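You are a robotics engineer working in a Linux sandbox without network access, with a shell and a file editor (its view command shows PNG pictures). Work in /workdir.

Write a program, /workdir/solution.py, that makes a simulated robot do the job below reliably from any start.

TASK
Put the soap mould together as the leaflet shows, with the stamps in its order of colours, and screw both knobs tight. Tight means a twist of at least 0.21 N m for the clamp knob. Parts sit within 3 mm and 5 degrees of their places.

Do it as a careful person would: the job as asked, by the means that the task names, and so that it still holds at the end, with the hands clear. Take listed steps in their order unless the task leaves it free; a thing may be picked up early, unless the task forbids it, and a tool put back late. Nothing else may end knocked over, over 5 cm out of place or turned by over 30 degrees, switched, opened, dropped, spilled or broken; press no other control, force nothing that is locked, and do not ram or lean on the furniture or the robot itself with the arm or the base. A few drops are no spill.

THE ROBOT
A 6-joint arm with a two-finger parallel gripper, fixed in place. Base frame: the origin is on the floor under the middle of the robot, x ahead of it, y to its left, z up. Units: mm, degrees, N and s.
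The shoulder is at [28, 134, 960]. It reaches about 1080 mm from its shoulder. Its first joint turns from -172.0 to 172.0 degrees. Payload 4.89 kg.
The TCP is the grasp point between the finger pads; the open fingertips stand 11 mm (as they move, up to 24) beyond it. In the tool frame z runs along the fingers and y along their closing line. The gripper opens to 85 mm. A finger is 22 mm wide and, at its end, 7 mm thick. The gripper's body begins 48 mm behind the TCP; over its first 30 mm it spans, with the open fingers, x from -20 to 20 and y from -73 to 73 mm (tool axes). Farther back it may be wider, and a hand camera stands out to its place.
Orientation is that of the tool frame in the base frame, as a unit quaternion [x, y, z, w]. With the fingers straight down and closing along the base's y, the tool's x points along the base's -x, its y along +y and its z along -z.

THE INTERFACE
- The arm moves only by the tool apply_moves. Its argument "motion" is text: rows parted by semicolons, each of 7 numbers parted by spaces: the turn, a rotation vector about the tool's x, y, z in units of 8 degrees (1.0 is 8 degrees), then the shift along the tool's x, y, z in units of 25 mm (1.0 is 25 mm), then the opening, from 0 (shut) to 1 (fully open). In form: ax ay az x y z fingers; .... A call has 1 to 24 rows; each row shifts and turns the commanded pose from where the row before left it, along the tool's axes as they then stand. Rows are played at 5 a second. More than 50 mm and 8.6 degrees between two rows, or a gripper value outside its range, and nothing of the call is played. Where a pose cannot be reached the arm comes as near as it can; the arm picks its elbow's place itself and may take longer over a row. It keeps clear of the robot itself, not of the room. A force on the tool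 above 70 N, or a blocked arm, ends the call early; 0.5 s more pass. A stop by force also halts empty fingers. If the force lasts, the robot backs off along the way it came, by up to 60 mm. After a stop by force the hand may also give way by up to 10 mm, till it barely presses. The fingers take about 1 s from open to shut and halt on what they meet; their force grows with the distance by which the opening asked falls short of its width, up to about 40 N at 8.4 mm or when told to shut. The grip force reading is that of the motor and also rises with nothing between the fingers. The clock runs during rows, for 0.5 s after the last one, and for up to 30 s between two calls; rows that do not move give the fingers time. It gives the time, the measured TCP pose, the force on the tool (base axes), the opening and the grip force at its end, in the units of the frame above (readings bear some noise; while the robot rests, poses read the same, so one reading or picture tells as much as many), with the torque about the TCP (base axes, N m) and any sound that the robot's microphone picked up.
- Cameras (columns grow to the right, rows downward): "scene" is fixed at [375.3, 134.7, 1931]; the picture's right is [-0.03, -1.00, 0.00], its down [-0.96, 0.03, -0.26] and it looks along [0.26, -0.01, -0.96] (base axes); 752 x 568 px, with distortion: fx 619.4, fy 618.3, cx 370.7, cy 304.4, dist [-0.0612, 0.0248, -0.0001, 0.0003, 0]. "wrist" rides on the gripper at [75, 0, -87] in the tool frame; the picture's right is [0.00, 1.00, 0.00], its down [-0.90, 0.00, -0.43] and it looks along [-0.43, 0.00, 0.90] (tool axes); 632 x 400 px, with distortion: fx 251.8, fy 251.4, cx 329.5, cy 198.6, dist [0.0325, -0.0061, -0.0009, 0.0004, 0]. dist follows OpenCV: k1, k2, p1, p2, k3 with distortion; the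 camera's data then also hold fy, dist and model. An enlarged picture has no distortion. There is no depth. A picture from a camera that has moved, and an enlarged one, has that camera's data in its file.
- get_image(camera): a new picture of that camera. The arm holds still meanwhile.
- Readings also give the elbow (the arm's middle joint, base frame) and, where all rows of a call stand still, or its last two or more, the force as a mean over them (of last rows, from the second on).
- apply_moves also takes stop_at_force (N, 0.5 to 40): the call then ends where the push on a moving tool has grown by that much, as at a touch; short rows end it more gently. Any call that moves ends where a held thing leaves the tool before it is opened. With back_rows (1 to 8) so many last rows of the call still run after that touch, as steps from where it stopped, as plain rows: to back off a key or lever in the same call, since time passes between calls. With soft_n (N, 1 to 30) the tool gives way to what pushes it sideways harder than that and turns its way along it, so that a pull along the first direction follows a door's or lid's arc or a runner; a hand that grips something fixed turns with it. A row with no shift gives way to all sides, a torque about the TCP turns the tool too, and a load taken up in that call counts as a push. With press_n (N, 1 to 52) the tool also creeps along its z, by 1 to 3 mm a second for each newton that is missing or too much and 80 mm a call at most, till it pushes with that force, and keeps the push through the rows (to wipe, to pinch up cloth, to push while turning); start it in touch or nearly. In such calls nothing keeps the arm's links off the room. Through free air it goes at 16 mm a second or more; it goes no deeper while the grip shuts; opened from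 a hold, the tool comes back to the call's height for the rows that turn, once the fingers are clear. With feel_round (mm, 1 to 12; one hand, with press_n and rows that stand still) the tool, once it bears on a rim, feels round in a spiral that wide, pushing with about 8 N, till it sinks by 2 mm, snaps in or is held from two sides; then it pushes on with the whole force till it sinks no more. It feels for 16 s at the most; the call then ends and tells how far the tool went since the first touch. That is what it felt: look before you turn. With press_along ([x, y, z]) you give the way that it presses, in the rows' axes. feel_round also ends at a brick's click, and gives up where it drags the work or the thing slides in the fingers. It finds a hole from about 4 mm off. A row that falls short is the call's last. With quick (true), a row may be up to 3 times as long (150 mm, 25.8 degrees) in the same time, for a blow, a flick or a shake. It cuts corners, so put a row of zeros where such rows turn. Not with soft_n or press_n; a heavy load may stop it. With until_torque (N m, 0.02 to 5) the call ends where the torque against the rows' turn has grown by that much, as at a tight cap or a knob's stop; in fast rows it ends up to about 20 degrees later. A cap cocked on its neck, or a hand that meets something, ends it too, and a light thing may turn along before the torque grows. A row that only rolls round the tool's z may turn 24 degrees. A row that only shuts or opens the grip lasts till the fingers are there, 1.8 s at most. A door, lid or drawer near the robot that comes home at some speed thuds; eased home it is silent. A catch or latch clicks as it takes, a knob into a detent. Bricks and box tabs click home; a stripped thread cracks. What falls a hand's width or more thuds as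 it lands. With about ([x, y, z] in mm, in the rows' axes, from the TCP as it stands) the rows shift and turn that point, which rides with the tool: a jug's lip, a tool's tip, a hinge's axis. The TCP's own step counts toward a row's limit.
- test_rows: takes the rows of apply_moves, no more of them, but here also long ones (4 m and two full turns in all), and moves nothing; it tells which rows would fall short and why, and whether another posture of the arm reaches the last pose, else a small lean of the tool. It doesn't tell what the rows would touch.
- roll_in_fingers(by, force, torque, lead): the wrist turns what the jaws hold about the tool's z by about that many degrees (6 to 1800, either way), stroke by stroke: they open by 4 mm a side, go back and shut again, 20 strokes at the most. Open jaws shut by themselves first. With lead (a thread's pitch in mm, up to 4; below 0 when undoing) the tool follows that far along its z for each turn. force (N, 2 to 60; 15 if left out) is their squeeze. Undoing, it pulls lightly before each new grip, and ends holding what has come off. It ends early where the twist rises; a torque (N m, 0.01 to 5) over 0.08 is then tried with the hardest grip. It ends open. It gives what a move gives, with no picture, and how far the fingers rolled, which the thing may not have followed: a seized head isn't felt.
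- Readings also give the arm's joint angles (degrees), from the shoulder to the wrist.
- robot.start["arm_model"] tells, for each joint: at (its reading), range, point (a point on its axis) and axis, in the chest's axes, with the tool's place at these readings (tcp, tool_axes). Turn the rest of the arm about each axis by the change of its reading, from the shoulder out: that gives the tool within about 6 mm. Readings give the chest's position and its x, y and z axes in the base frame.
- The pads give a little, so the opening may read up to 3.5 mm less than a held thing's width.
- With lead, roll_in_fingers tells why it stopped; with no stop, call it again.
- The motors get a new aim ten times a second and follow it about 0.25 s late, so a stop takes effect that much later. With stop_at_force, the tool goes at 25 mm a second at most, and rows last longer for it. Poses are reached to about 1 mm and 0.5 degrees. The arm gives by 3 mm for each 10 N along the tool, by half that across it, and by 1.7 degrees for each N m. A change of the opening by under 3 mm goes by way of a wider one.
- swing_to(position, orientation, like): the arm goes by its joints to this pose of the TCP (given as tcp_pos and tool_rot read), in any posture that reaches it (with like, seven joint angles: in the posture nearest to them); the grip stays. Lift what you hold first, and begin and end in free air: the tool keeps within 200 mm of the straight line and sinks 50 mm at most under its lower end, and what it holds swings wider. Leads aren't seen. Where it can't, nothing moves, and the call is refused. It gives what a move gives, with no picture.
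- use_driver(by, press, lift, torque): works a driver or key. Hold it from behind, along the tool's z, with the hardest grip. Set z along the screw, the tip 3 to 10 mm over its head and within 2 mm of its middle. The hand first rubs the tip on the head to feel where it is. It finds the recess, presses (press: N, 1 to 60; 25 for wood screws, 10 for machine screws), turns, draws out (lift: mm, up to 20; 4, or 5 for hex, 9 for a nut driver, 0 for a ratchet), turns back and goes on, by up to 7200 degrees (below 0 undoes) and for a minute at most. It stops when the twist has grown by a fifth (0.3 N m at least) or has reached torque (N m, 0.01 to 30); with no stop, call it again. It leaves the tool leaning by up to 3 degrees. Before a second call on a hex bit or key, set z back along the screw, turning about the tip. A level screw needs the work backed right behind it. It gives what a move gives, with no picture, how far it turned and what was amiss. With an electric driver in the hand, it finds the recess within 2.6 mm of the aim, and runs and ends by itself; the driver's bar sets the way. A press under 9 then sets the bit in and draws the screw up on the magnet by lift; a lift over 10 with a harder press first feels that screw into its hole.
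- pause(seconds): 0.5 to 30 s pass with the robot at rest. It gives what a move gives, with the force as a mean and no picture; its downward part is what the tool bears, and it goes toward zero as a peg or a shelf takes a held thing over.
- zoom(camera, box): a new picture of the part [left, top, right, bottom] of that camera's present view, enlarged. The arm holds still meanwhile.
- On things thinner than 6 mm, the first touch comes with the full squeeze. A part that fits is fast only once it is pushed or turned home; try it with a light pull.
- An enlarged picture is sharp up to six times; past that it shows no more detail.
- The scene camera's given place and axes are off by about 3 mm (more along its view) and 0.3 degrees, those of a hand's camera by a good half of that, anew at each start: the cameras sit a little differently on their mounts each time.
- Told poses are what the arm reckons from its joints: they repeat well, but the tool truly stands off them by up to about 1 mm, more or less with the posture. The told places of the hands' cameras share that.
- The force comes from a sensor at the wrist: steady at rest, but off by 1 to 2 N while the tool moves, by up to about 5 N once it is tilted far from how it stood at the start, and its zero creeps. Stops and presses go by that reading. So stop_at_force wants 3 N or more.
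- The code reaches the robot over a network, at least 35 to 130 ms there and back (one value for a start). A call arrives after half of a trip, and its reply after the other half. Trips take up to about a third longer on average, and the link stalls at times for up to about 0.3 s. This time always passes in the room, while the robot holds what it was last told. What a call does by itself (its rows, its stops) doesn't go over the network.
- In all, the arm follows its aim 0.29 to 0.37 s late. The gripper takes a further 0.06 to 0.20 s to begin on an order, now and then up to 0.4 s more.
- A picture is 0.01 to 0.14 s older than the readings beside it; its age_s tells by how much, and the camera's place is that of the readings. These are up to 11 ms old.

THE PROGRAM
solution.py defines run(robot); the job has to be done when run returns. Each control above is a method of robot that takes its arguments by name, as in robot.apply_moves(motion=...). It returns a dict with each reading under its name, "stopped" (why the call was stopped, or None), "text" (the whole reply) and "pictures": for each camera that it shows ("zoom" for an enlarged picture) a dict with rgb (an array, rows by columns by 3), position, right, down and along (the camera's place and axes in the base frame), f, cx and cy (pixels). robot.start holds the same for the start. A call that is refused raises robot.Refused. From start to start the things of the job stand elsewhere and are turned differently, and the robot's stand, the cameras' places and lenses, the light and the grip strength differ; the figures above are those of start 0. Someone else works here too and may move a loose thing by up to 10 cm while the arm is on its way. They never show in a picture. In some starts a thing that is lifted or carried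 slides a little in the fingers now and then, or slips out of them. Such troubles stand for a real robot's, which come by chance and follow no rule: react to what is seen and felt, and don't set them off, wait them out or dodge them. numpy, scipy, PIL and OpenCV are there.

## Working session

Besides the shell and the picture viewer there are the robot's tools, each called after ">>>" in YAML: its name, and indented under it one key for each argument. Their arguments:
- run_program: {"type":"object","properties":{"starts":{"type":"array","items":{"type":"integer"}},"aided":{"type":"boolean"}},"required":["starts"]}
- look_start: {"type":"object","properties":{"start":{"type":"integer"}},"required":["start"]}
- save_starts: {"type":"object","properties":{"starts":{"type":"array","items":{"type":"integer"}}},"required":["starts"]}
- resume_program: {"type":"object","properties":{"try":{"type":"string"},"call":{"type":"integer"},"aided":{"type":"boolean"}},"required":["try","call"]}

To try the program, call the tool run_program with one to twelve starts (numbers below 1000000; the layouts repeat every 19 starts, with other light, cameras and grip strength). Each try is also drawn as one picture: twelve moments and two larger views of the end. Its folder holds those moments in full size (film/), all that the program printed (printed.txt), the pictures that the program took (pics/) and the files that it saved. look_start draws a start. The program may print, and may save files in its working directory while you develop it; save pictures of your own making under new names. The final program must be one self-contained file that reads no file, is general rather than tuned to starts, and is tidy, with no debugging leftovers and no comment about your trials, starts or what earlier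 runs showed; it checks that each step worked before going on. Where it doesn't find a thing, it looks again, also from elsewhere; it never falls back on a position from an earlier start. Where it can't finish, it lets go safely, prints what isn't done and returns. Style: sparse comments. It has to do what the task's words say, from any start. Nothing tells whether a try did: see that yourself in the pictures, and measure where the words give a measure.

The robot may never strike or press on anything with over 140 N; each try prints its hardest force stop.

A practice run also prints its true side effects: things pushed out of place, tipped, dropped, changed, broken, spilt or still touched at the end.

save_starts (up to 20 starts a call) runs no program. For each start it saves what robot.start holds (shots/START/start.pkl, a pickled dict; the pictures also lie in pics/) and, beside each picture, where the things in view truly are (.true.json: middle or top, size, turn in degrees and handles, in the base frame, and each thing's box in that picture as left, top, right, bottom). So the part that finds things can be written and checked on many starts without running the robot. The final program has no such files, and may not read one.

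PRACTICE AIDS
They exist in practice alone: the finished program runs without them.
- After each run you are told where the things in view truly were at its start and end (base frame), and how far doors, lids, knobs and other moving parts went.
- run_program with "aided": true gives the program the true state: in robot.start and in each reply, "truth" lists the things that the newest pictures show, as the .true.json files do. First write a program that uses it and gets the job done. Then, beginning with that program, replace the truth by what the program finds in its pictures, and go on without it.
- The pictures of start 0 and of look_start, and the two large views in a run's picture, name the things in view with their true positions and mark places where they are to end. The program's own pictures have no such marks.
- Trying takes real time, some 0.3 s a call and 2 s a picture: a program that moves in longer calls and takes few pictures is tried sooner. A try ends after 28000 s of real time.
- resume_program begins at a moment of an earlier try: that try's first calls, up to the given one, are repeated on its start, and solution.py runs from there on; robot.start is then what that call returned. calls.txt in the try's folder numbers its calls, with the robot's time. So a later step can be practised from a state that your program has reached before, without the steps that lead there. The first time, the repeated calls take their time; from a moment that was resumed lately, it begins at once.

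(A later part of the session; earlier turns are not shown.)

```bash
cd /workdir && cat src/f_find.py
```

```text
# ---------------------------------------------------------------- finding things

class Mosaic:
    """The pictures from one place, laid out on a level plane; rows run along its x, columns along its y."""

    def __init__(self, views, frame, xs, ys, grain=1.0):
        self.plane = frame @ shift(xs[0], ys[0]) @ np.diag([grain, grain, 1, 1])
        size = int((ys[1] - ys[0]) / grain), int((xs[1] - xs[0]) / grain)
        total, weight = np.zeros(size[::-1] + (3,), np.float32), np.zeros(size[::-1], np.float32)
        for view in views:
            plane = inv(view.T) @ self.plane
            lens = np.array([[view.f, 0, view.centre[0]], [0, view.f, view.centre[1]], [0, 0, 1]])
            warp = functools.partial(cv2.warpPerspective, M=lens @ plane[:3, [1, 0, 3]], dsize=size,
                                     flags=cv2.INTER_LINEAR | cv2.WARP_INVERSE_MAP)
            ahead = np.add.outer(plane[2, 0] * np.arange(size[1]), plane[2, 1] * np.arange(size[0])) + plane[2, 3] > 0
            share = warp(cv2.distanceTransform(view.free(), cv2.DIST_L1, 3)) * ahead
            blur = max(0.1, 0.4 * grain * view.f / abs(carry(inv(frame), view.T[:3, 3])[2]))
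            total += warp(cv2.GaussianBlur(view.rgb, (0, 0), blur)) * share[..., None]
            weight += share
        self.valid = weight > 1
        self.rgb = np.rint(total / np.maximum(weight, 1e-3)[..., None]).astype(np.uint8)

    def place(self, pixel):
        return carry(self.plane, (*pixel, 0))

    def edge_field(self):
        """Each pixel's edge as a vector at twice its normal's angle, at most 1 long."""
        logs = np.log(self.rgb + np.float32(25))
        down, across = (cv2.Scharr(logs, cv2.CV_32F, dx, 1 - dx, scale=1 / 32) for dx in (0, 1))
        field = np.dstack([(down ** 2 - across ** 2).sum(2), 2 * (down * across).sum(2)])
        inside = cv2.erode(self.valid.astype(np.uint8), np.ones((3, 3)))
        return field * (inside / (np.linalg.norm(field, axis=2) + 0.06 ** 2))[..., None]


def hsv(rgb):
    """Hue in degrees, saturation and value."""
    rgb = np.asarray(rgb, np.float32)
    return np.moveaxis(cv2.cvtColor(rgb.reshape(-1, 1, 3) + 1, cv2.COLOR_RGB2HSV).reshape(rgb.shape), -1, 0)


def patches(mask, least):
    """The pixels of each connected patch."""
    labels, _ = ndimage.label(cv2.morphologyEx(mask.astype(np.uint8), cv2.MORPH_OPEN, np.ones((3, 3))))
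    found = [np.argwhere(labels[box] == n + 1) + (box[0].start, box[1].start)
             for n, box in enumerate(ndimage.find_objects(labels))]
    return [pixels for pixels in found if len(pixels) >= least]


def find_base(views):
    """The base's pose, by its red mark."""
    mosaic = Mosaic(views, shift(z=BENCH_HEIGHT - TABLE), (250, 1100), (-450, 900))
    hue, saturation, _ = hsv(mosaic.rgb)
    for pixels in patches(mosaic.valid & (np.abs((hue + 182) % 360 - 180) < 16) & (saturation > 0.35), 500):
        middle = pixels.mean(0)
        spread, axes = np.linalg.eigh(np.cov(pixels.T))
        width, length = np.sqrt(12 * spread)
        if width < 16 and 100 < length < 135:
            place = mosaic.place(middle)
            T = shift(*place) @ turn(Z, bearing(axes[:, 0] * np.sign(axes[:, 0] @ place[:2]))) @ shift(x=93)
            T, backing = fit(BASE, T, views, slack=(6, 6, 6, 0.3, 0.3, 2), search=8, reaches=(5, 3, 2, 1))
            if backing > 0.5:
                return T
    return None


def find_leaflet(view, frame):
    """The leaflet's pose, by its pale margin against the table."""
    logs = np.log(view.rgb + np.float32(10))
    pale = cv2.GaussianBlur(logs[..., 2] - logs[..., 0], (0, 0), 1.5)
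    rim, outward = [], []
    for x in np.linspace(-200, 200, 16):
        rim, outward = rim + [(x, -148.5, 0)], outward + [-Y]
    for y, side in itertools.product(np.linspace(-140, 20, 10), (-1, 1)):
        rim, outward = rim + [(210 * side, y, 0)], outward + [side * X]
    places = np.array([(x, y, 0) for x in range(100, 300, 4) for y in range(-140, 140, 4)], float)
    best = -np.inf, None
    for yaw in np.arange(-24, 24, 1.5):
        lead = 0
        for step in (-10, 8):
            points = carry(leaflet_pose(0, 0, yaw), np.add(rim, step * np.array(outward))) + places[:, None]
            pixels = view.project(carry(frame, points)).astype(np.float32)
            lead = lead - np.sign(step) * cv2.remap(pale, pixels[..., 0], pixels[..., 1], cv2.INTER_LINEAR,
                                                    borderMode=cv2.BORDER_REPLICATE).mean(1)
        if lead.max() > best[0]:
            best = lead.max(), frame @ leaflet_pose(*places[lead.argmax(), :2], yaw)
    T, backing = fit(LEAFLET, best[1], [view], slack=(6, 6, 6, 1, 2, 2), reaches=(7, 4, 2.5, 1.5))
    return T if backing > 0.5 else None


def read_plan(view, leaflet):
    """The paper's colour, and the stamps' colours peg by peg, from the panel that shows the mould from above."""
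    xs, ys = np.arange(10, 195, 0.5), np.arange(-62, -140, -0.5)
    panel = view.colours(carry(leaflet, np.stack(np.broadcast_arrays(xs, ys[:, None], 0), -1)))
    white = np.percentile(panel, 80, axis=(0, 1))
    hue, saturation, value = hsv(panel / white * 200)
    found = patches(ndimage.binary_fill_holes((saturation > 0.3) & (value > 25)), 8000)
    if len(found) != 1:
        return None
    low, high = np.percentile(found[0], [0.5, 99.5], axis=0)
    red = found[0][(np.abs((hue + 182) % 360 - 180) < 12)[tuple(found[0].T)] & (saturation > 0.55)[tuple(found[0].T)]]
    if len(red) < 100:
        return None
    way = np.sign(np.median(red[:, 0]) - (low + high)[0] / 2)
    hues = []
    for peg in PEGS:
        row, column = np.rint((low + high) / 2 - way * (high - low) * peg / BASE.size[:2]).astype(int)
        hues.append(hsv(np.mean(panel[row - 5:row + 6, column - 5:column + 6] / white * 200, axis=(0, 1)))[0])
    order = [min(HUES, key=lambda colour: abs((h - HUES[colour] + 180) % 360 - 180)) for h in hues]
    return (white, order) if all(order.count(colour) == KIT[STAMPS[colour]] for colour in HUES) else None


def looks_like(material, rgb):
    hue, saturation, value = hsv(rgb)
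    (h0, h1), (s0, s1), (v0, v1) = MATERIALS[material]
    return ((hue - h0) % 360 <= h1 - h0) & (s0 <= saturation) & (saturation <= s1) & (v0 <= value) & (value <= v1)


class Layer:
    """The table as the pictures from several places show it at one height: what lies at that height agrees."""
    GRAIN = 1.5

    def __init__(self, stations, frame, xs, ys, white):
        self.frame = frame
        self.mosaics = [Mosaic(views, frame, xs, ys, self.GRAIN) for views in stations]
        self.count = np.maximum(sum(mosaic.valid.astype(np.float32) for mosaic in self.mosaics), 1)
        self.edges = sum(mosaic.edge_field() for mosaic in self.mosaics) / self.count[..., None]
        self.white = white

    def share(self, material):
        return sum(looks_like(material, m.rgb * (200 / self.white)) * m.valid / self.count for m in self.mosaics)

    def lines(self):
        """The middles and directions of the straight edges."""
        ends = [cv2.createLineSegmentDetector().detect(m.rgb[..., 0].copy())[0] for m in self.mosaics]
        ends = np.vstack([np.zeros((0, 4))] + [e.reshape(-1, 4) for e in ends if e is not None])[:, ::-1]
        lines = []
        for a, b in sorted(ends.reshape(-1, 2, 2), key=lambda ab: -np.linalg.norm(ab[0] - ab[1])):
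            if np.linalg.norm(b - a) * self.GRAIN > 35 and not any(
                    np.linalg.norm((a + b) / 2 - middle) < 40 and np.abs(np.array([a - middle, b - middle]) @ across).max() < 1.2
                    for middle, _, across in lines):
                along = unit(b - a)
                lines.append(((a + b) / 2, along, np.array([-along[1], along[0]])))
        return lines

    def discs(self, shape):
        """Scores and places of round patches of the shape's colour."""
        radius = np.hypot(*np.mgrid[-20:21, -20:21]) * self.GRAIN / (shape.size[0] / 2)
        core, rim = (radius > 0.4) & (radius < 0.9), (radius > 1.3) & (radius < 1.7)
        score = cv2.filter2D(self.share(shape.material), -1, core / core.sum() - rim / rim.sum())
        peaks = np.argwhere((score > 0.25) & (score == ndimage.maximum_filter(score, 21)))
        return [(score[tuple(peak)], shift(*self.mosaics[0].place(peak))) for peak in peaks]

    def rectangles(self, material, length, width):
        """Scores and poses of level rectangles of this size and colour."""
        long, short = round(length / self.GRAIN), round(width / self.GRAIN)
        maps = np.dstack([self.edges, self.share(material)]).astype(np.float32)
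        size = np.array([long + 50, short + 6])
        found = []
        for middle, along, across in self.lines:
            origin = middle - size[0] * along - size[1] * across
            strip = cv2.warpAffine(maps, np.c_[across, along, origin][::-1], 2 * size[::-1],
                                   flags=cv2.INTER_LINEAR | cv2.WARP_INVERSE_MAP)
            crosswise = strip[..., :2] @ (along[0] ** 2 - along[1] ** 2, 2 * along[0] * along[1])
            flanks = np.maximum(cv2.blur(-crosswise, (1, long)), 0)
            heads = np.maximum(cv2.blur(crosswise, (short, 2)), 0) + 0.1
            colour = cv2.blur(strip[..., 2], (max(short - 2, 1), long))
            score = np.minimum(colour / 0.6, 1) * np.cbrt(
                np.roll(flanks, short // 2, 1) * np.roll(flanks, short // 2 - short, 1)
                * np.sqrt(np.roll(heads, long // 2, 0) * np.roll(heads, long // 2 - long, 0)))
            score = score[long // 2:-long // 2, short // 2:-short // 2]
            peak = np.unravel_index(score.argmax(), score.shape)
            if score[peak] > 0.25:
                place = self.mosaics[0].place(origin + (peak[0] + long // 2) * along + (peak[1] + short // 2) * across)
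                found.append((score[peak], pose((self.frame @ turn(Z, bearing(along)))[:3, :3], place)))
        return found


def upward(T):
    """Which of a part's axes is nearest to upright."""
    return int(np.abs(T[2, :3]).argmax())


def colour_match(shape, T, views, solids, white):
    """The share of the part's upper face that has its colour."""
    up = upward(T)
    grid = np.array(list(itertools.product((-0.8, -0.45, 0.45, 0.8), repeat=3))) * shape.size / 2
    if shape.disc:
        grid[:, :2] *= 0.8 if up == 2 else 0.5
    grid[:, up] = np.sign(T[2, up]) * shape.size[up] / 2
    points = carry(T, grid)
    near = [solid for solid in solids if solid.distance(T[:3, 3]) < shape.size.max() / 2 + 120]
    seen = [points[view.shows(points, near, -0.5)] for view in views]
    colours = [view.colours(some) for view, some in zip(views, seen) if len(some)]
    return looks_like(shape.material, np.vstack(colours) * (200 / white)).mean() if colours else 0.5


def rest_poses(shape, T, solids):
    """The ways that a part could lie at about T, level or leaning on what is under it."""
    obstacles, up = Obstacles(solids), upward(T)
    level = pose((swing(T[:3, up] * np.sign(T[2, up]), Z) @ T)[:3, :3], T[:3, 3])
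    foot = shape.solid.skin(max(2.5, shape.size.max() / 60)) @ level[:3, :3].T
    foot = foot[foot[:, 2] < foot[:, 2].min() + 0.01] * (1, 1, 0)
    found = []
    for nudge in (0 * X, 5 * X, -5 * X, 5 * Y, -5 * Y):
        heights = obstacles.ground(T[:3, 3] + nudge + foot + (shape.size[up] / 2 + 8) * Z)
        plane = optimize.linprog([0, 0, 1], -foot - Z, -heights, bounds=(None, None)).x
        if plane is not None:
            normal = unit(np.r_[-plane[:2], 1])
            rest = pose((swing(Z, normal) @ level)[:3, :3], (*T[:2, 3], plane[2] + shape.size[up] / 2 / normal[2]))
            if abs(rest[2, 3] - T[2, 3]) < 11 and all(np.any(np.array(apart(rest, old)) > (2, 2.5)) for old in found):
                found.append(rest)
    return found


class Sighting:
    """Some views of one part."""

    def __init__(self, shape, views, solids, white):
        self.shape, self.views, self.solids, self.white = shape, views, solids, white

    def fit(self, T, slack, reaches=(1.8, 1.2, 0.7, 0.5), search=0.0):
        """The pose near T that fits best, and how sure it is by edges and colour."""
        T, backing = fit(self.shape, T, self.views, self.solids, slack, search, reaches)
        return T, backing * min(1, 0.3 + colour_match(self.shape, T, self.views, self.solids, self.white) / 0.8)

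    def best(self, fits):
        return max(fits, key=lambda found: found[1] + 0.06 * self.shape.disc * found[0][2, 2])

    def slots_shown(self, T):
        """How well the edges across a board bear this pose out: they alone tell where its slots are."""
        found, total = tally(traces_of(self.shape, T, self.views, self.solids, lengthwise=False), T)
        return found - total / 2

    def held(self, hold):
        """How a part that sat like this sits in the fingers now, and how sure that is.

        It may have sunk and pivoted between the pads; of two poses that look alike, the nearer is believed.
        """
        shape, tool, across = self.shape, self.views[0].tool, np.abs(hold[1, :3]) > 0.7
        down = tool[:3, :3] @ unit(tool[2, :3] * (-1, 0, -1))
        level, pads = np.cross(down, tool[:3, 1]), carry(tool, 16 * Z)
        loose = 6 if shape.disc else 1

        def refit(guess, give, spin, reaches=(1.5, 1, 0.6, 0.5)):
            slack = np.r_[np.where(across, 0.5, give), np.where(across, spin, 0.5)]
            return fit(shape, guess, self.views, self.solids, slack, 0, reaches)

        def merit(guess):
            way, turned = carry(guess @ inv(T), pads) - pads, apart(guess, T)[1] / loose
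            sunk = np.interp(way @ down, (-3, 0, 1, 6), (2, 0.2, 0, 1))
            doubt = 0.3 * min(abs(way @ level), 4) ** 2 + sunk + min(0.3 * turned, 1)
            return tally(traces, guess, strict=True)[0] - doubt

        T, _ = refit(tool @ hold, 0.1, 0.1, (2.5, 1.5, 0.8, 0.5))
        traces = traces_of(shape, T, self.views, self.solids)
        guesses = sorted((shift(*drop * down) @ about(pads, turn(tool[:3, 1], pitch * min(loose, 2.5))) @ T
                          for drop in np.arange(-3, 16, 1.5) for pitch in np.arange(-13.5, 14, 1.5)), key=merit)
        unmoved = refit(T, 0.5, 0.3 * loose)
        slid = max((refit(guess, 1.5, 1.5 * loose, (2.5, 1.5, 0.8, 0.5)) for guess in guesses[-8:]),
                   key=lambda found: merit(found[0]))
        clear = merit(slid[0]) > merit(unmoved[0]) + 0.6 and shape.stray(slid[0], T) > 2.2
        T, sureness = slid if clear else unmoved
        return inv(tool) @ T, sureness

    def recognise(self, T, search):
        """Like fit, for a part that lies loose and may be tilted or either way up."""
        shape = self.shape
        slack = (4, 4, 3, 6, 6, 10) if shape.disc else (4, 4, 3, 3, 3, 3)
        T, _ = self.best(self.fit(guess, slack, reaches, radius) for guess in [T] + rest_poses(shape, T, self.solids)
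                         for radius, reaches in ((0, (1.8, 1.2, 0.7)), (search, (3, 2, 1.2, 0.7))))
        spins = [turn(Z, yaw) for yaw in ((0, 15, 30) if shape is KNOB else (0,))]
        fits = [self.fit(T @ flip @ spin, (2, 2, 2, 2, 2, 8)) for flip in (np.eye(4), turn(X, 180)) for spin in spins]
        T, sureness = self.best(fits) if shape.disc else max(fits, key=lambda found: found[1] + self.slots_shown(found[0]) / 50)
        resting = [self.fit(guess, (1, 1, 0.5, 0.5, 0.5, 2)) for guess in rest_poses(shape, T, self.solids)]
        return max([(T, sureness - 0.03)] + resting, key=lambda found: found[1])


def take_stock(stations, bench, xs, ys, white, heights):
    """Adds to the bench's list the missing parts that lie on this stretch of the table, at one of these heights."""
    views = sum(stations, [])
    layer = functools.lru_cache(6)(lambda z: Layer(stations, bench.frame @ shift(z=z), xs, ys, white))

    def hints(shape):
        if shape.disc:
            return [hint for z in {15 * round((z + 6) / 15) for z in heights} for hint in layer(z).discs(shape)]
        return [(score, T @ shift(z=-shape.size[up] / 2) @ turn(X, 90 * (2 - up)))
                for up in (2, 1) for z in {5 * round((z + shape.size[up]) / 5) for z in heights}
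                for score, T in layer(z).rectangles(shape.material, shape.size[0], shape.size[3 - up])]

    def taken(shape, T):
        core = carry(T, np.outer(np.linspace(-0.3, 0.3, 9), X) * shape.size)
        inside = [part.solid.distance(core) < shape.size.min() / 2 for part in bench.parts]
        inside += [bench.leaflet.distance(core) < 6, BASE.solid.distance(bench.local(core)) < 0]
        return (np.any(inside, axis=0).mean() > 0.5 or abs(bench.local(T[:3, 3])[1]) > TABLE_Y[1] - 10
                or sum(part.shape is shape and apart(part.T, T)[0] < 12 for part in bench.gone) > 1)

    for shape in sorted(KIT, key=lambda shape: -shape.size[0]):
        tried, found = [], []
        sighting = Sighting(shape, views, bench.solids(), white)
        for score, T in sorted(hints(shape) if bench.missing(shape) else [], key=lambda hint: -hint[0]):
            if len(tried) < 2 + 2 * bench.missing(shape) and all(apart(T, old)[0] > 12 for old in tried) and not taken(shape, T):
                tried.append(T)
                T, sureness = sighting.recognise(T, 4)
                found.append((score + sureness, T))
        for merit, T in sorted(found, key=lambda pair: -pair[0]):
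            if merit > 1.05 and bench.missing(shape) and not taken(shape, T):
                bench.parts.append(Part(shape, T))
```

```bash
cd /workdir && cat src/g_plan.py
```

```text
# ---------------------------------------------------------------- grips and moves

APPROACH = 32.0
DEPTHS = {SIDE: 18, END: 16, LONG: 16, SHORT: 16, KNOB: 15}
SCOOP_BITE, SCOOP_DEPTH, SCOOP_PLAY, OVERHANG = 4.5, 14.0, 18.0, 11.0
ASIDE = {END: 27, LONG: 28, SHORT: 16}  # off the middle, to keep clear of the studs and the crossings


class Grip:
    """hold is the part's pose in the tool's frame; play is how much wider than the part the fingers open.

    A fitting grip may put the part in its place. For a shallow one the fingertips feel their way down to the mat.
    A scooping one raises a board that lies flat to the slope given as scoop.
    """

    def __init__(self, hold, width, play, cost=0.0, fitting=True, shallow=False, scoop=0):
        self.hold, self.width, self.play, self.cost = hold, width, play, cost
        self.fitting, self.shallow, self.scoop = fitting, shallow, scoop


def hold_of(shape, closing, entry, offset, depth, pitch=0):
    """The hold with the fingertips this deep on a part; closing and entry are along the part's axes."""
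    width, thickness = np.abs([closing, entry]) @ shape.size
    lean = np.radians(pitch)
    tips = offset + 11 * np.cos(lean) * np.clip(pitch / 45, -1, 1), 0, depth - thickness / 2 - 11 * abs(np.sin(lean))
    axes = np.array([np.cross(closing, entry), closing, entry]).T
    return inv(pose(axes, 0) @ shift(*tips) @ turn(Y, pitch) @ shift(z=-tip_length(width)))


@functools.lru_cache(None)
def grips_of(shape):
    aside = ASIDE.get(shape, 0)
    steepest = 0 if shape is KNOB else 30 if shape.disc else 15
    ways = [(Y, sign * Z, DEPTHS.get(shape, 9.5)) for sign in (-1, 1)]
    offsets = [0]
    if not shape.disc:
        ways += [(Z, sign * Y, 11 if shape.thin else min(shape.size[1] - 1.8, 16)) for sign in (-1, 1)]
        ways += [(-closing, entry, depth) for closing, entry, depth in ways]
        offsets = {0} | {sign * (aside + more) for sign in (-1, 1) for more in (0, 18, 36)}
    grips = []
    for (closing, entry, depth), offset, pitch, share in itertools.product(
            ways, offsets, (0, 14, -14, 28, -28, 37, -37, 45, -45, 53, -53), (1, 0.8)):
        width, thickness = np.abs([closing, entry]) @ shape.size
        fitting = bool(entry[2] < 0 and abs(pitch) <= steepest)
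        hold = hold_of(shape, closing, entry, offset, share * (depth + 7 * (abs(pitch) > 20 and thickness > 30)), pitch)
        cost = abs(pitch) / 10 + 6 * (1 - share) + abs(abs(offset) - aside * fitting) / (4 if shape is SHORT else 12)
        cost += (offset > 0) * (2 if shape is SHORT else 0.3)
        for play, dearer in ((14, 0), (7, 2.5)):
            if all((shape.solid.moved(hold).distance(points) - radii).min() > 2
                   for points, radii in hand_balls(round(width + play))[1:]):
                grips.append(Grip(hold, width, play, cost + dearer, fitting))
        if shape.thin and closing[2] and pitch == 0 and share == 1:
            hold = hold_of(shape, closing, entry, offset, thickness)
            grips.append(Grip(hold, width, 7, cost + 15, fitting=False, shallow=True))
    for closing, offset, slope in itertools.product((Y, -Y), range(-60, 61, 20), (22, 34, 46)):
        if shape in BOARDS and abs(offset) < shape.size[0] / 5:
            hold = hold_of(shape, closing, -Z, offset, SCOOP_DEPTH)
            grips.append(Grip(hold, shape.size[1], 14, slope / 2 + abs(offset) / 12, fitting=False, scoop=slope))
    return sorted(grips, key=lambda grip: grip.cost)


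def way_in(shape, T, grip):
    """The fingers' opening, and the tool's poses from where it arrives to where it shuts.

    To scoop, the lower fingertip goes under the board's overhanging edge, raises that, and slides further in.
    """
    if not grip.scoop or upward(T) != 1:
        return grip.width + grip.play, [T @ inv(grip.hold)]
    face, opening = np.sign(T[2, 1]), grip.width + SCOOP_PLAY
    hinge, lip = (shape.size * (0, -face, end) / 2 for end in (-1, 1))
    rising = [T @ about(hinge, turn(X, -face * slope))
              for slope in np.linspace(0, grip.scoop - 90 + angle(T[:3, 2], Z), 8)]
    under, tool = (rising[-1] @ shift(y=face * more) @ inv(grip.hold) for more in (SCOOP_PLAY / 2, 1.5))
    bite = SCOOP_BITE / np.cos(np.radians(grip.scoop))
    tip_only = under @ shift(z=bite - tip_length(opening) + carry(grip.hold, lip)[2])
    arc = [shift(*carry(step, lip) - carry(rising[-1], lip)) @ tip_only for step in rising]
    return opening, [raised(arc[0], -4)] + arc + [under, under, tool]


def tipped(place, seat, x, y, z, roll, pitch):
    """A board's pose at its slot's mouth, shifted and tipped over its leading corner by shares of the full angles."""
    corner = place.shape.size * (0.5, 0.5, -0.5)
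    tip = turn(Y, pitch * place.tipping[1]) @ turn(X, -roll * place.tipping[0])
    return seat @ shift(x, y, z + place.mouth) @ about(corner, tip)


class Move:
    """Take the part as it lies at start with this grip, and leave it at end."""

    def __init__(self, cost, start, grip, end, final):
        self.cost, self.start, self.grip, self.end, self.final = cost, start, grip, end, final


class Planner:
    """Finds a way to take a part to its place, putting it down in between where one grip will not do."""

    def __init__(self, bench, part, place):
        self.bench, self.part, self.shape, self.place = bench, part, part.shape, place
        self.obstacles = Obstacles(bench.solids(part))
        self.seat = functools.lru_cache(None)(self.best_seat)
        self.skews = (0,)  # leans of the pads against a part that is too far off for a square grip

    def crowding(self, T, grip):
        """The cost of taking or leaving the part at T with this grip."""
        bench, (opening, way) = self.bench, way_in(self.shape, T, grip)
        first, last = way[0], way[-1]
        if first[2, 2] > (-0.5 if len(way) == 1 else 0):
            return np.inf
        if not all(map(bench.arm.reaches, (first, raised(last, 50), first @ shift(z=-50)))):
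            return np.inf
        needed = -2 if grip.shallow else 1.2
        if bench.room(first, self.obstacles, opening) < needed or bench.room(last, self.obstacles, grip.width) < needed:
            return np.inf
        least = min(bench.room(first @ shift(z=-back), self.obstacles, opening) for back in (8, 20, APPROACH))
        if least < 1.2:
            return np.inf
        return 0.6 * max(0, 8 - least) + (bench.arm.posture(first)[0] / 130) ** 2 + angle(first[:3, 2], -Z) / 40

    def best_start(self, T, grip):
        if self.shape.disc and self.shape is not KNOB and abs(T[2, 2]) < 0.99:
            T = T @ turn(Z, bearing(T[2, :2]))
        pads = carry(inv(grip.hold), 12 * Z)
        skews = self.skews if T is self.part.T else (0,)
        starts = [(abs(skew) / 3, T @ twin @ about(pads, turn(X, skew))) for twin in self.shape.twins for skew in skews]
        found = [(cost + self.crowding(start, grip), start) for cost, start in starts
                 if sum(max(apart(start @ inv(grip.hold), tool)) < 10 for tool in self.part.missed) < 2]
        return min(found + [(np.inf, None)], key=lambda pair: pair[0])

    def best_seat(self, grip):
        place, found = self.place, [(np.inf, None)]
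        for twin in self.shape.twins:
            seat = self.bench.mould @ place.T @ twin
            cost = self.crowding(seat, Grip(grip.hold, grip.width, min(grip.play, 10)))
            above = [raised(seat, place.mouth + 40)] + ([tipped(place, seat, -2, -2, -2, 1, 1)] if place.tipping else [])
            if cost < np.inf and all(self.bench.room(T @ inv(grip.hold), self.obstacles, grip.width) > 1.5 for T in above):
                found.append((cost, seat))
        return min(found, key=lambda pair: pair[0])

    def direct(self, T):
        best = Move(np.inf, None, None, None, True)
        for grip in grips_of(self.shape):
            if grip.cost > best.cost - 0.5:
                break
            if grip.fitting:
                cost, start = self.best_start(T, grip)
                if grip.cost + cost < best.cost and grip.cost + cost + self.seat(grip)[0] < best.cost:
                    best = Move(grip.cost + cost + self.seat(grip)[0], start, grip, self.seat(grip)[1], True)
        return best

    def spots(self):
        """Free spots on the mat and the table, the roomiest and handiest first."""
        bench = self.bench
        grid = np.array([(x, y, 0) for x in range(-200, 200, 30) for y in range(-580, 600, 30)], float)
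        grid[:, 2] = [floor_at(point) for point in grid]
        points = carry(bench.frame, grid)
        room = np.min([solid.distance(points) for solid in self.obstacles.solids[2:]], axis=0)
        reach = np.linalg.norm((points - bench.arm.origin)[:, :2], axis=1)
        merit = np.minimum(room, 130) - 0.2 * np.abs(reach - 660) - 0.05 * np.linalg.norm(points - self.part.T[:3, 3], axis=1)
        spots = []
        for index in np.argsort(-merit):
            if room[index] > 30 and all(np.linalg.norm(points[index] - old) > 70 for old in spots):
                spots.append(points[index])
        return spots[:30]

    def others(self, rack=True):
        """All obstacles but the table and the mat, with or without the rack."""
        solids = self.obstacles.solids
        return Obstacles(solids[2:] if rack else solids[2:3] + solids[len(self.bench.fixed):])

    def rests(self, stances):
        """Poses with the part at rest in one of these stances. A thin board stands only in the rack."""
        return self.rack_rests(stances) if self.shape.thin else self.free_rests(stances)

    def free_rests(self, stances):
        skin, others = self.shape.solid.skin(12), self.others()
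        corners = Solid(np.eye(4), self.shape.size / 2 + 8).skin(400)
        for spot, yaw, stance in itertools.product(self.spots, range(0, 360, 45), stances):
            T = shift(*spot) @ turn(Z, yaw) @ shift(z=np.abs(stance[2, :3]) @ self.shape.size / 2) @ stance
            around = self.bench.local(carry(T, corners))
            if (len(set(map(floor_at, around))) == 1 and around[:, 0].min() > TABLE_X[0] + 12
                    and others.room(carry(T, skin)) > 15):
                yield T

    def rack_rests(self, stances):
        skin = self.shape.solid.skin(8)
        for stance, (y, slot), yaw in itertools.product(stances, RACK_SLOTS.items(), (0, 180)):
            up = upward(stance)
            for x in RACK_X if up == 0 else [np.mean(RACK_X)]:
                T = self.bench.frame @ shift(x, y, MAT + self.shape.size[up] / 2) @ turn(Z, yaw) @ stance
                if up != 1 and slot < 6 and self.others(rack=False).room(carry(T, skin)) > 8:
                    yield T

    def overhanging_rests(self):
        """Poses with a board flat on the table, one long edge standing out over the table's front."""
        skin, x = self.shape.solid.skin(12), TABLE_X[0] + self.shape.size[2] / 2 - OVERHANG
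        for y, twin in itertools.product((480, 450, 520, 560, 380, 300, 220, 140, -480), (np.eye(4), turn(Z, 180))):
            T = self.bench.table @ shift(x, y, TABLE + self.shape.size[1] / 2) @ turn(Z, -90) @ turn(X, 90) @ twin
            if self.others().room(carry(T, skin)) > 15:
                yield T

    def parking(self, grip):
        """Where to put down a part that is held in this way."""
        stances = [np.eye(4), turn(X, 90), turn(X, -90), turn(X, 180), turn(Y, 90), turn(Y, -90)]
        for rests, stance in itertools.product((self.rests, self.free_rests), stances):
            if (stance @ inv(grip.hold))[2, 2] < -0.5:
                for T in rests([stance]):
                    if self.crowding(T, grip) < np.inf:
                        return T
        raise Trouble("there is nowhere to put the %s down" % self.shape.name)

    def drag(self):
        """Where shut fingertips should bear on a lying part, and how far to draw it into the open; or None."""
        shape, T, up = self.shape, self.part.T, upward(self.part.T)
        if shape.size[up] > shape.size.min():
            return None
        top = carry(T, np.sign(T[2, up]) * shape.size / 2 * np.eye(3)[up]) + tip_length(0) * Z
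        skin, others = carry(raised(T, 3), shape.solid.skin(8)), self.others()
        least, found = min(self.obstacles.room(skin), 2) - 1, []
        for direction, length in itertools.product(range(0, 360, 30), (30, 60, 100)):
            steps = np.linspace(0 * X, length * turn(Z, direction)[:3, 0], length // 5 + 1)
            gain = others.room(skin + steps[-1]) - others.room(skin) - length / 20
            if (gain > 4 and self.bench.local(top + steps[-1])[0] > TABLE_X[0] + 40
                    and all(self.obstacles.room(skin + step) > least for step in steps)):
                found.append((gain, steps))
        for (_, steps), heading in itertools.product(sorted(found, key=lambda pair: -pair[0]), (180, 135, 225, 90, 270)):
            if all(self.bench.room(downward(top + step, heading), self.obstacles, 0) > 1.5 for step in steps):
                return downward(top, heading), steps[-1]
        return None

    def staged(self, T, stages, choices=8):
        """The best first move of a way that leads through these stages, each a source of resting poses."""
        if not stages:
            return self.direct(T) if self.place else Move(0, None, None, None, True)
        start = functools.lru_cache(None)(lambda grip: self.best_start(T, grip))
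        found, dead_ends = [], 0
        for rest in stages[0]():
            for grip in grips_of(self.shape):
                if (rest @ inv(grip.hold))[2, 2] < -0.5 and start(grip)[0] < np.inf and self.crowding(rest, grip) < np.inf:
                    cost = grip.cost + start(grip)[0] + self.crowding(rest, grip) + self.staged(rest, stages[1:], 1).cost
                    if cost < np.inf:
                        found.append(Move(cost, start(grip)[1], grip, rest, False))
                    dead_ends += cost == np.inf
                    break
            if len(found) >= choices or dead_ends >= 2 * choices:
                break
        return min(found + [Move(np.inf, None, None, None, False)], key=lambda move: move.cost)

    def next_move(self):
        """None if there is no way. Without a place, the move only takes the part out of the way."""
        T, up = self.part.T, upward(self.part.T)
        upright, on_end, as_it_is = (functools.partial(self.rests, stances) for stances in (
            [np.eye(4)], [turn(Y, 90), turn(Y, -90)], [turn(X, 90 * np.sign(T[2, 1]) if up == 1 else 180)]))
        if max((T @ twin)[2, 2] for twin in self.shape.twins) > 0.6:
            ways = [[], [upright]]
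        elif up == 0 or self.shape.disc and up == 1:
            ways = [[upright]]
        elif up == 1 and self.shape in BOARDS:
            ways = [[upright], [self.overhanging_rests, upright]] + [[on_end, upright]] * (self.shape is not SIDE)
        else:
            ways = [[on_end, upright], [as_it_is, on_end, upright]]
        ways = ways if self.place else [ways[-1][:1]]
        for self.skews, stages in [((0,), stages) for stages in ways] + [((-18, -10, 10, 18), ways[-1])]:
            move = self.staged(T, stages)
            if move.cost < np.inf:
                return move
        return None
```

```bash
cd /workdir && sed -n 1,260p src/h_job.py
```

```text
# ---------------------------------------------------------------- looking

STATIONS = ((-170, 0), (-170, 380), (40, 380), (40, 0), (40, -380), (-170, -380))
BASE_VIEWS = (((-110, 0, 290), 180, 0), ((-40, 110, 250), 115, 0), ((-60, 0, 230), 180, 12),  # place, heading, pitch
              ((-40, -110, 250), 255, 0), ((-190, 0, 260), 180, -12))


class Scout:
    """Takes the camera round the bench and keeps the bench's list of parts true."""

    def __init__(self, arm, eye, bench):
        self.arm, self.eye, self.bench = arm, eye, bench
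        self.white = self.order = None

    def aim_camera(self, place, heading, pitch):
        """Takes the camera to a place in the mould's frame, or as near to it as there is room."""
        bench = self.bench
        obstacles = Obstacles(bench.solids())
        place, home = carry(bench.frame, place), np.array([520, bench.frame[1, 3], place[2] + bench.frame[2, 3]])
        for share in np.linspace(0, 1, 31):
            T = downward((0, 0, 0), heading + bearing(bench.frame[:3, 0]), pitch - 45 * share * (pitch > 0))
            T = shift(*(place + share * (home - place) - carry(T, CAMERA[:3, 3]))) @ T
            if bench.room(T, obstacles, self.arm.opening) > 22:
                return bench.go(T)
        raise Trouble("there is no clear place to look from")

    def panoramas(self, spots, height):
        stations = []
        for x, y in spots:
            self.aim_camera((x, y, height), 180, 10)
            stations.append(self.eye.panorama())
        return stations

    def find_mould(self):
        for place in ((580, 220, 1200), (680, 220, 1150), (500, 50, 1150), (500, 400, 1150)):
            self.bench.go(downward(place, 180, 5))
            T = find_base(self.eye.panorama())
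            if T is not None:
                return self.bench.set_mould(T)
        raise Trouble("the base is not to be seen")

    def calibrate(self, views):
        """Views of the base from several sides give both its pose and the camera's seat on the hand."""
        slack = (5, 5, 3, 0.3, 0.3, 2)
        T, _ = fit(BASE, self.bench.mould, views[:2], (), slack, 5, (3, 2, 1))
        T, backing = fit(BASE, T, views, (), slack, 0, (4, 3, 2, 1.2, 0.7, 0.5, 0.5), self.eye)
        if backing < 0.6:
            raise Trouble("the base does not look as it should")
        self.bench.set_mould(T)

    def read_leaflet(self):
        frame = self.bench.frame
        for place in ((-90, 0, 400), (-130, -80, 380), (-130, 80, 380), (-40, 0, 430)):
            self.aim_camera(place, 180, -28)
            room = [(x, y, z) for x, z in ((120, TABLE), (370, 240)) for y in (-300, 300)]
            T = find_leaflet(self.eye.shoot(carry(frame, room), 1)[0], frame)
            if T is not None:
                self.bench.set_leaflet(T)
                plan = read_plan(self.eye.shoot(carry(T, [(x, y, 0) for x in (0, 210) for y in (-50, -150)]), 1)[0], T)
                if plan:
                    self.white, self.order = plan
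                    return
        raise Trouble("the leaflet cannot be read")

    def first_look(self):
        self.find_mould()
        views = []
        for place, heading, pitch in BASE_VIEWS:
            self.aim_camera(place, heading, pitch)
            views += self.eye.shoot(carry(self.bench.mould, BASE.edges[:, :3]), 2.2)
        self.calibrate(views)
        self.read_leaflet()
        stations = self.panoramas(STATIONS, 450)
        self.calibrate(views + sum(stations, []))
        take_stock(stations, self.bench, (-290, 330), (-665, 665), self.white, (MAT, TABLE))
        self.search()

    def check_mould(self):
        """The mat can be pushed along the table, and what stands on it goes with it."""
        bench, views = self.bench, []
        for place, heading, pitch in BASE_VIEWS[:2]:
            self.aim_camera(place, heading, pitch)
            views += self.eye.shoot(carry(bench.mould, BASE.edges[:, :3]), 2.2)
        solids = [part.solid for part in bench.parts]
        fits = [fit(BASE, bench.mould, views, solids, (5, 5, 0.2, 0.05, 0.05, 2), search, (4, 3, 2, 1.2, 0.7, 0.5))
                for search in (0, 10, 30)]
        T, backing = max(fits, key=lambda found: found[1])
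        if backing > 0.6 and BASE.stray(T, bench.mould) > 1.2:
            for part in bench.parts:
                if floor_at(bench.local(part.T[:3, 3])) > TABLE:
                    part.T = T @ inv(bench.mould) @ part.T
            bench.set_mould(T)

    def search(self, around=None):
        """Looks for missing parts, first round a point if one is given, then all over the table."""
        bench, heights = self.bench, (MAT, TABLE, 0, 12, WALL_TOP)
        if around is not None and any(map(bench.missing, KIT)):
            x, y, _ = bench.local(around)
            stations = self.panoramas(((x - 60, y - 100), (x - 150, y), (x - 60, y + 100)), 340)
            take_stock(stations, bench, (max(x - 260, -330), x + 260), (y - 270, y + 270), self.white, heights)
        if any(map(bench.missing, KIT)):
            stations = self.panoramas(np.add(STATIONS, np.random.uniform(-50, 50, 2)), 430)
            take_stock(stations, bench, (-330, 400), (-665, 665), self.white, heights)

    def sighting(self, part, views=None):
        """The part in the given views, or from where the hand is."""
        if views is None:
            views = self.eye.shoot(part.solid.skin(25), 2)
        return Sighting(part.shape, views, self.bench.solids(part), self.white)

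    def inspect(self, part):
        """Measures a part from close by. If it is no longer there, it is searched for."""
        bench, shape, views = self.bench, part.shape, []
        lower = 25 if upward(part.T) == 0 else 0
        for lean, around in ((30 + lower, 35), (14 + lower, -60)):
            bench.go(bench.vantage(part.T[:3, 3], 190 + shape.size[0] / 4, lean, around))
            views += self.sighting(part).views
        T, sureness = self.sighting(part, views).recognise(part.T, 4)
        if sureness < 0.66:
            bench.forget(part)
            raise Trouble("a %s is not where it was" % shape.name)
        part.T = T

    def measure_hold(self):
        """Sees how the held part sits in the fingers. False if that is not to be made out."""
        bench, part = self.bench, self.bench.held
        part.T = self.arm.T @ bench.hold
        skin = part.solid.skin(25)
        sighting = self.sighting(part, self.eye.shoot(np.vstack([skin, skin - 6 * Z]), 2))
        if not sighting.views:
            return False
        hold, sureness = sighting.held(bench.hold)
        if sureness > 0.6:
            bench.hold = hold
        return sureness > 0.6


# ---------------------------------------------------------------- handling

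# Steps of a board's leading corner at the slot's mouth: shares of the start's offsets along and across, more
# millimetres along and across, height, and shares of the roll and pitch.
TIP_IN = ((1, 1, 0, 0, 6, 1, 1), (1, 1, 0, 0, 1, 1, 1), (1, 1, 0, 0, -2, 1, 1), (1, 1, 0, 0, -2.5, 1, 1),
          (0, 1, 0, 0, -2.5, 1, 1), (0, 1, 1, 0, -2.5, 1, 1), (0, 1, 1, 0, -2.5, 1, 0.5), (0, 1, 1, 0, -2.5, 1, 0),
          (0, 1, 1, 0, -3, 1, 0), (0, 0, 1, 0, -3.5, 1, 0), (0, 0, 1, 1.2, -3.5, 1, 0), (0, 0, 1, 1.2, -3.5, 1, 0),
          (0, 0, 1, 1.2, -3.5, 0.66, 0), (0, 0, 1, 1.2, -3.5, 0.33, 0), (0, 0, 1, 1.2, -3.5, 0, 0),
          (0, 0, 1, 1, -4, -0.1, 0), (0, 0, 0, 0, -5, 0, 0), (0, 0, 0, 0, -7, 0, 0), (0, 0, 0, 0, -7, 0, 0))
DROP_HEIGHT, GROOVE_NUDGE, DRAG_PRESS = 11.0, 1.5, 6.0
THREAD_PITCH, THREAD_START, TIGHT = 1.25, 9.0, 0.35


class Hand:
    """Picks parts up, puts them down and fits them."""

    def __init__(self, robot, arm, bench, scout):
        self.robot, self.arm, self.bench, self.scout = robot, arm, bench, scout
        self.grip = None

    def holding(self):
        return self.grip.width - min(4.5, 0.6 * self.grip.width) < self.arm.width < self.grip.width + 2.5

    def check_hold(self):
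        if not self.holding():
            raise Trouble("the %s has left the fingers" % self.bench.held.shape.name)

    def reach_in(self, tool, shallow=False):
        """Takes the open fingers straight ahead to this pose, but not into anything."""
        arm = self.arm
        arm.settle(tool @ shift(z=4 - APPROACH), 0.5)
        before = arm.still()
        arm.move(tool @ shift(z=2.5 * shallow), stride=4 if shallow else 45, stop_at_force=8, rest=2)
        push = (before - arm.force) @ tool[:3, 2]
        if gap(arm.T, tool)[2] > 2.5:
            raise Trouble("the fingers met something on their way in")
        if push > 2:
            arm.aim = arm.T
            arm.move(arm.T @ shift(z=-0.2 * push - 0.6))

    def shut(self, part, grip, tool):
        arm = self.arm
        arm.set_fingers(grip.width - 14 if grip.shallow else 0)  # the tips come forward as the fingers shut
        arm.still()
        self.grip = grip
        if not self.holding():
            raise Trouble("the fingers did not close on the %s" % part.shape.name)
        offset = gap(tool, arm.T)
        self.bench.held, self.bench.hold = part, shift(-offset[0], 0, -offset[2]) @ grip.hold

    def pick(self, part, move):
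        arm, bench, grip = self.arm, self.bench, move.grip
        opening, way = way_in(part.shape, move.start, grip)
        if abs(arm.width - opening) > 1.5:
            arm.set_fingers(opening)
        bench.go(way[0] @ shift(z=-APPROACH))
        slack = np.r_[0.3 + 1.2 * (np.abs(part.T[2, :3]) < 0.7), 0.3, 0.3, 0.5]
        T, sureness = self.scout.sighting(part).fit(part.T, slack)
        if sureness < 0.6 or apart(T, part.T)[0] > 3:
            raise Trouble("a %s is not where it was" % part.shape.name)
        way, part.T = [T @ inv(part.T) @ tool for tool in way], T
        self.reach_in(way[0], grip.shallow)
        if len(way) > 1:
            arm.play(way[1:-1])
            arm.opening = grip.width + 2
            arm.move(way[-1], rest=1)
        self.shut(part, grip, way[-1])
        inside = (np.abs(bench.local(T[:3, 3])[:2]) < BASE.size[:2] / 2).all()
        lift = np.clip(25 + bench.mould[2, 3] + WALL_TOP * inside - T[2, 3], 25, 50)
        if not arm.move(raised(arm.aim, 12), raised(arm.aim, lift), stride=12, rest=1):
            raise Trouble("the %s did not come up" % part.shape.name)
        self.check_hold()
        self.scout.measure_hold()

    def drag(self, part, tool, way):
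        """Draws a part along with the shut fingertips pressed on it."""
        arm = self.arm
        arm.set_fingers(0)
        self.bench.go(raised(tool, APPROACH))
        arm.move(raised(tool, -3), stride=6, stop_at_force=4, rest=1)
        arm.move(shift(*way) @ arm.aim, stride=3, press_n=DRAG_PRESS)
        arm.aim, part.T = arm.T, shift(*way) @ part.T
        arm.move(raised(arm.T, APPROACH + 10), stride=14)

    def true_up(self, side, inward):
        """Grips a fitted side where it belongs, which sets it upright, and presses it to one wall of its groove."""
        bench, planner = self.bench, Planner(self.bench, side, None)
        grips = [Grip(grip.hold, grip.width, 22, grip.cost) for grip in grips_of(SIDE) if grip.hold[2, 2] < -0.999]
        grip = min(grips, key=lambda grip: grip.cost + planner.best_start(side.T, grip)[0])
        cost, start = planner.best_start(side.T, grip)
        if cost < np.inf:
            tool = start @ inv(grip.hold)
            self.arm.set_fingers(grip.width + grip.play)
            bench.go(tool @ shift(z=-APPROACH))
            self.reach_in(tool)
            self.shut(side, grip, tool)
            self.arm.move(shift(*GROOVE_NUDGE * (1 if inward else -1) * start[:3, 1]) @ tool)
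            self.push_home(tool)
            self.let_go()

    def present(self, T, height):
        """Takes the held part to some height over T. True if it is seen how it then sits in the fingers."""
        self.bench.go(raised(T, height) @ inv(self.bench.hold))
        self.check_hold()
        return self.scout.measure_hold()

    def let_go(self):
        arm, bench = self.arm, self.bench
        arm.aim = arm.T
        bench.held.T = arm.T @ bench.hold
        bench.held = None
        arm.set_fingers(self.grip.width + min(self.grip.play, 10))
        arm.move(arm.aim @ shift(z=-APPROACH - 10), stride=14, rest=1)

    def set_down(self, T):
        arm, bench = self.arm, self.bench
        slotted = bench.held.shape.thin and upward(T) != 1
        self.present(T, 25 + RACK_HEIGHT * slotted)
        tool = T @ inv(bench.hold)
        arm.settle(raised(tool, 12 + RACK_HEIGHT * slotted), 0.25 if slotted else 1)
        if slotted:
            self.push_home(tool, (1.8, 2.8))
            arm.move(raised(arm.T, -10), stride=2.5, stop_at_force=12, rest=1)
```

```bash
cd /workdir && sed -n 261,520p src/h_job.py
```

```text
        else:
            arm.move(raised(tool, -2), stride=2.5, stop_at_force=5, rest=2)
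            self.check_hold()
        self.let_go()

    def push_home(self, tool, wiggles=()):
        """Lowers the held part, with wiggles of these radii where it catches. True if it gets down to this height."""
        arm = self.arm
        for radius in (*wiggles, None):
            arm.move(pose(tool[:3, :3], (*arm.aim[:2, 3], tool[2, 3] - 2.5)), stride=4, stop_at_force=10, rest=2)
            self.check_hold()
            height = arm.T[2, 3] - tool[2, 3]
            if height < 1.8 or not radius:
                return height < 1.8
            middle = raised(tool, height - 2.5)
            circles = zip(np.linspace(0.8, radius, 18), np.arange(18) * np.pi / 3)
            arm.play([shift(r * np.cos(a), r * np.sin(a)) @ middle for r, a in circles] + [middle])

    def check_slide(self, hold, limit):
        """The held part should still sit as it did."""
        bench = self.bench
        seen, bench.hold = bench.hold, hold
        if bench.held.shape.stray(hold, seen) > limit:
            raise Trouble("the %s has slid in the fingers" % bench.held.shape.name)

    def tip_in(self, place, seat):
        """Feeds the held board into its slots corner first. False if it is left riding on their rims."""
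        arm, hold = self.arm, self.bench.hold
        along, across = place.tipping[2:]
        arm.travel(tipped(place, seat, -along, -across, 12, 1, 1) @ inv(hold), rest=2)
        before = arm.force
        arm.play([tipped(place, seat, x - a * along, y - b * across, z, roll, pitch) @ inv(hold)
                  for a, b, x, y, z, roll, pitch in TIP_IN])
        self.check_hold()
        if place.shape is SIDE:
            return arm.move(shift(*-GROOVE_NUDGE * seat[:3, 1]) @ arm.aim)
        self.scout.measure_hold()
        self.check_slide(hold, 3.5)
        return (arm.force - before)[2] < 10

    def drop_in(self, seat):
        """Lets a board fall the last bit, as pushing it from the fingers could lever a side; then presses on it."""
        arm, part = self.arm, self.bench.held
        self.let_go()
        opening, top = arm.opening, seat[2, 3] + part.shape.size[2] / 2 + tip_length(0)
        tool = pose((swing(arm.T[:3, 2], -Z) @ arm.T)[:3, :3], (*(seat @ inv(self.bench.hold))[:2, 3], top))
        arm.set_fingers(0)
        arm.move(raised(tool, DROP_HEIGHT + 2))
        arm.move(raised(tool, -2), stride=4, stop_at_force=8, rest=2)
        part.T = raised(seat, arm.T[2, 3] - top)
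        arm.aim = arm.T
        arm.move(raised(tool, 26))
        arm.set_fingers(opening)

    def insert(self, place, seat):
        arm, bench, shape = self.arm, self.bench, place.shape
        for attempt in range(3 if shape.disc else 2):
            aim, hold = shift(*np.random.uniform(-0.7, 0.7, 2) * (attempt > 0)) @ seat, bench.hold
            if not self.present(aim, place.mouth + (14 if shape.disc else 24)):
                raise Trouble("the %s does not sit in the fingers as it should" % shape.name)
            if shape.thin:  # seen edge-on, it shows that it has slid but hardly how
                self.check_slide(hold, 2.2)
            tool = aim @ inv(bench.hold)
            if bench.room(tool, Obstacles(bench.solids()), self.grip.width + 4) < -2:
                raise Trouble("the %s has slid too far in the fingers" % shape.name)
            if shape is KNOB:
                level = swing(tool[:3, 2], -Z) @ tool
                tool = shift(*(aim[:3, 3] + THREAD_START * Z - (level @ bench.hold)[:3, 3])) @ level
            if not place.tipping:
                arm.settle(raised(tool, place.mouth + 4 - THREAD_START * (shape is KNOB)))
            wiggles = (1.0,) if shape in BOARDS else (1.8,) if shape is BAR else (1.8, 2.8)
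            falls = shape in (END, LONG, SHORT)
            if (not place.tipping or self.tip_in(place, aim)) and self.push_home(raised(tool, DROP_HEIGHT * falls), wiggles):
                return self.screw(seat) if shape is KNOB else self.drop_in(seat) if falls else self.let_go()
            arm.aim = arm.T
            arm.move(raised(arm.T, 4), raised(arm.T, place.mouth + 14 - arm.T[2, 3] + tool[2, 3]), stride=10)
        raise Jam("the %s does not go in" % shape.name)

    def screw(self, seat):
        """Turns the held knob down its stud until the twist says that it is tight."""
        arm, bench = self.arm, self.bench
        knob, stopped = bench.held, None
        for _ in range(6):
            stopped = arm.read(self.robot.roll_in_fingers(by=900, force=25, torque=TIGHT, lead=THREAD_PITCH))["stopped"]
            if stopped:
                break
        knob.tight = "twist" in (stopped or "")
        self.let_go()
        knob.T = pose(seat[:3, :3], (*seat[:2, 3], knob.T[2, 3]))

    def recover(self):
        """Leaves the hand empty and clear after some trouble."""
        arm, bench = self.arm, self.bench
        arm.aim = arm.T
        arm.still()
        if bench.held and not self.holding():
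            bench.held.T = arm.T @ bench.hold
            bench.forget(bench.held)
            bench.held = None
        if bench.held:
            rise = bench.mould[2, 3] + STUD_TOP + 10 - carry(arm.T @ bench.hold, bench.held.shape.solid.skin(400))[:, 2].min()
            arm.move(raised(arm.T, np.clip(rise, 0, 70)), stride=12, stop_at_force=25)
            self.set_down(Planner(bench, bench.held, None).parking(Grip(bench.hold, self.grip.width, 7, shallow=True)))
        else:
            if self.grip and arm.opening < self.grip.width:
                arm.set_fingers(arm.width + 12)
            if bench.room(arm.T, Obstacles(bench.solids()), arm.width) < 25:
                arm.move(arm.T @ shift(z=-APPROACH), stride=14, stop_at_force=15)


# ---------------------------------------------------------------- the job

ROUNDS = 18  # tries for each place


class Job:
    def __init__(self, robot):
        self.arm = Arm(robot)
        self.bench = Bench(self.arm)
        self.scout = Scout(self.arm, Eye(robot, self.arm), self.bench)
        self.hand = Hand(robot, self.arm, self.bench, self.scout)
        self.left, self.last = None, None

    def seated(self, part, place):
        seat = self.bench.mould @ place.T
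        if part.shape.disc:
            off, tilt = np.linalg.norm(part.T[:3, 3] - seat[:3, 3]), angle(part.T[:3, 2], seat[:3, 2])
        else:
            off, tilt = min((apart(part.T @ twin, seat) for twin in part.shape.twins), key=lambda pair: pair[1])
        return off < 2.4 and tilt < 4 and (part.tight or part.shape is not KNOB)

    def choose(self, place):
        bench = self.bench
        if any(part.shape is place.shape for part in bench.gone) and bench.missing(place.shape):
            self.scout.search([part for part in bench.gone if part.shape is place.shape][-1].T[:3, 3])
        elif bench.missing(place.shape):
            self.scout.search()
        loose = [part for part in bench.parts if part.shape is place.shape and not part.fitted]
        if not loose:
            raise Trouble("no %s is to be seen" % place.shape.name)

        def rank(part):
            distance = np.linalg.norm(bench.local(part.T[:3, 3]) - place.T[:3, 3])
            return distance > 20, part.failures, part is not self.last, upward(part.T) != 2, distance

        return min(loose, key=rank)

    def make_room(self, part, place):
        """Puts aside the loose part that lies nearest to this one or to its place."""
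        bench = self.bench
        points = np.vstack([part.solid.skin(10), place.shape.solid.moved(bench.mould @ place.T).skin(10)])
        others = [other for other in bench.parts if other is not part and not other.fitted]
        for other in sorted(others, key=lambda other: other.solid.distance(points).min()):
            if other.solid.distance(points).min() < 50:
                self.scout.inspect(other)
                move = Planner(bench, other, None).next_move()
                if move:
                    self.hand.pick(other, move)
                    return self.hand.set_down(move.end)

    def advance(self, place):
        """One grip toward filling the place. True once a part is seen to sit there."""
        scout, hand = self.scout, self.hand
        part = self.last = self.choose(place)
        part.failures += 1
        self.arm.opening = place.shape.size[1] + 14
        scout.inspect(part)
        if not self.seated(part, place):
            planner = Planner(self.bench, part, place)
            move = planner.next_move()
            drag = (not move or len(part.missed) > 1) and planner.drag()
            if drag:
                part.missed.clear()
                hand.drag(part, *drag)
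                return False
            if not move:
                part.missed.clear()
                if part.failures > 1:
                    self.make_room(part, place)
                raise Trouble("there is no room to grip a %s" % place.shape.name)
            part.missed.append(move.start @ inv(move.grip.hold))
            hand.pick(part, move)
            part.missed.clear()
            if not move.final:
                hand.set_down(move.end)
                part.failures -= 1
                return False
            hand.insert(place, move.end)
            part.T, sureness = scout.sighting(part).fit(part.T, (1.2, 1.2, 1.2, 1.5, 1.5, 1.5))
            if sureness < 0.7 or not self.seated(part, place):
                return False
        part.T, part.fitted = self.bench.mould @ place.T, True
        return True

    def square_sides(self, inward):
        """A side that leans a little in its groove keeps the other parts out."""
        for part in self.bench.parts:
            if part.shape is SIDE and part.fitted:
                seat = part.T
                self.hand.true_up(part, inward)
                part.T = seat

    def fill(self, place):
        troubles, mended, squared = 0, 0, place.shape is not BAR or self.bench.fitted(BAR)
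        for _ in range(ROUNDS):
            try:
                if mended < troubles:
                    self.hand.recover()
                    if troubles % 3 == 0 or not squared:
                        self.scout.check_mould()
                mended = troubles
                if not squared:
                    squared = True
                    self.square_sides(place.shape is BAR)
                if self.advance(place):
                    return
            except Trouble as trouble:
                print("%s; trying again" % trouble)
                troubles += 1
                squared &= not isinstance(trouble, Jam)
        raise Trouble("the %s could not be fitted" % place.shape.name)

    def assemble(self):
        self.scout.first_look()
        self.left = places(self.scout.order)
        while self.left:
            self.fill(self.left[0])
            self.left.pop(0)

    def stand_clear(self):
        if self.bench.held:
            self.hand.recover()
        self.arm.opening = FULL_OPEN if self.bench.room(self.arm.T, Obstacles(self.bench.solids()), FULL_OPEN) > 5 else self.arm.opening
        self.bench.go(downward((450, 230, 1090), 180))


def run(robot):
    job = Job(robot)
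    for stage in (job.assemble, job.stand_clear):
        try:
            stage()
        except (Trouble, robot.Refused) as trouble:
            print("Stopped: %s." % trouble)
    if job.left == []:
        print("The mould is together and both knobs are tight.")
    else:
        print("Not done: %s." % ("all parts" if job.left is None else ", ".join(place.shape.name for place in job.left)))
```

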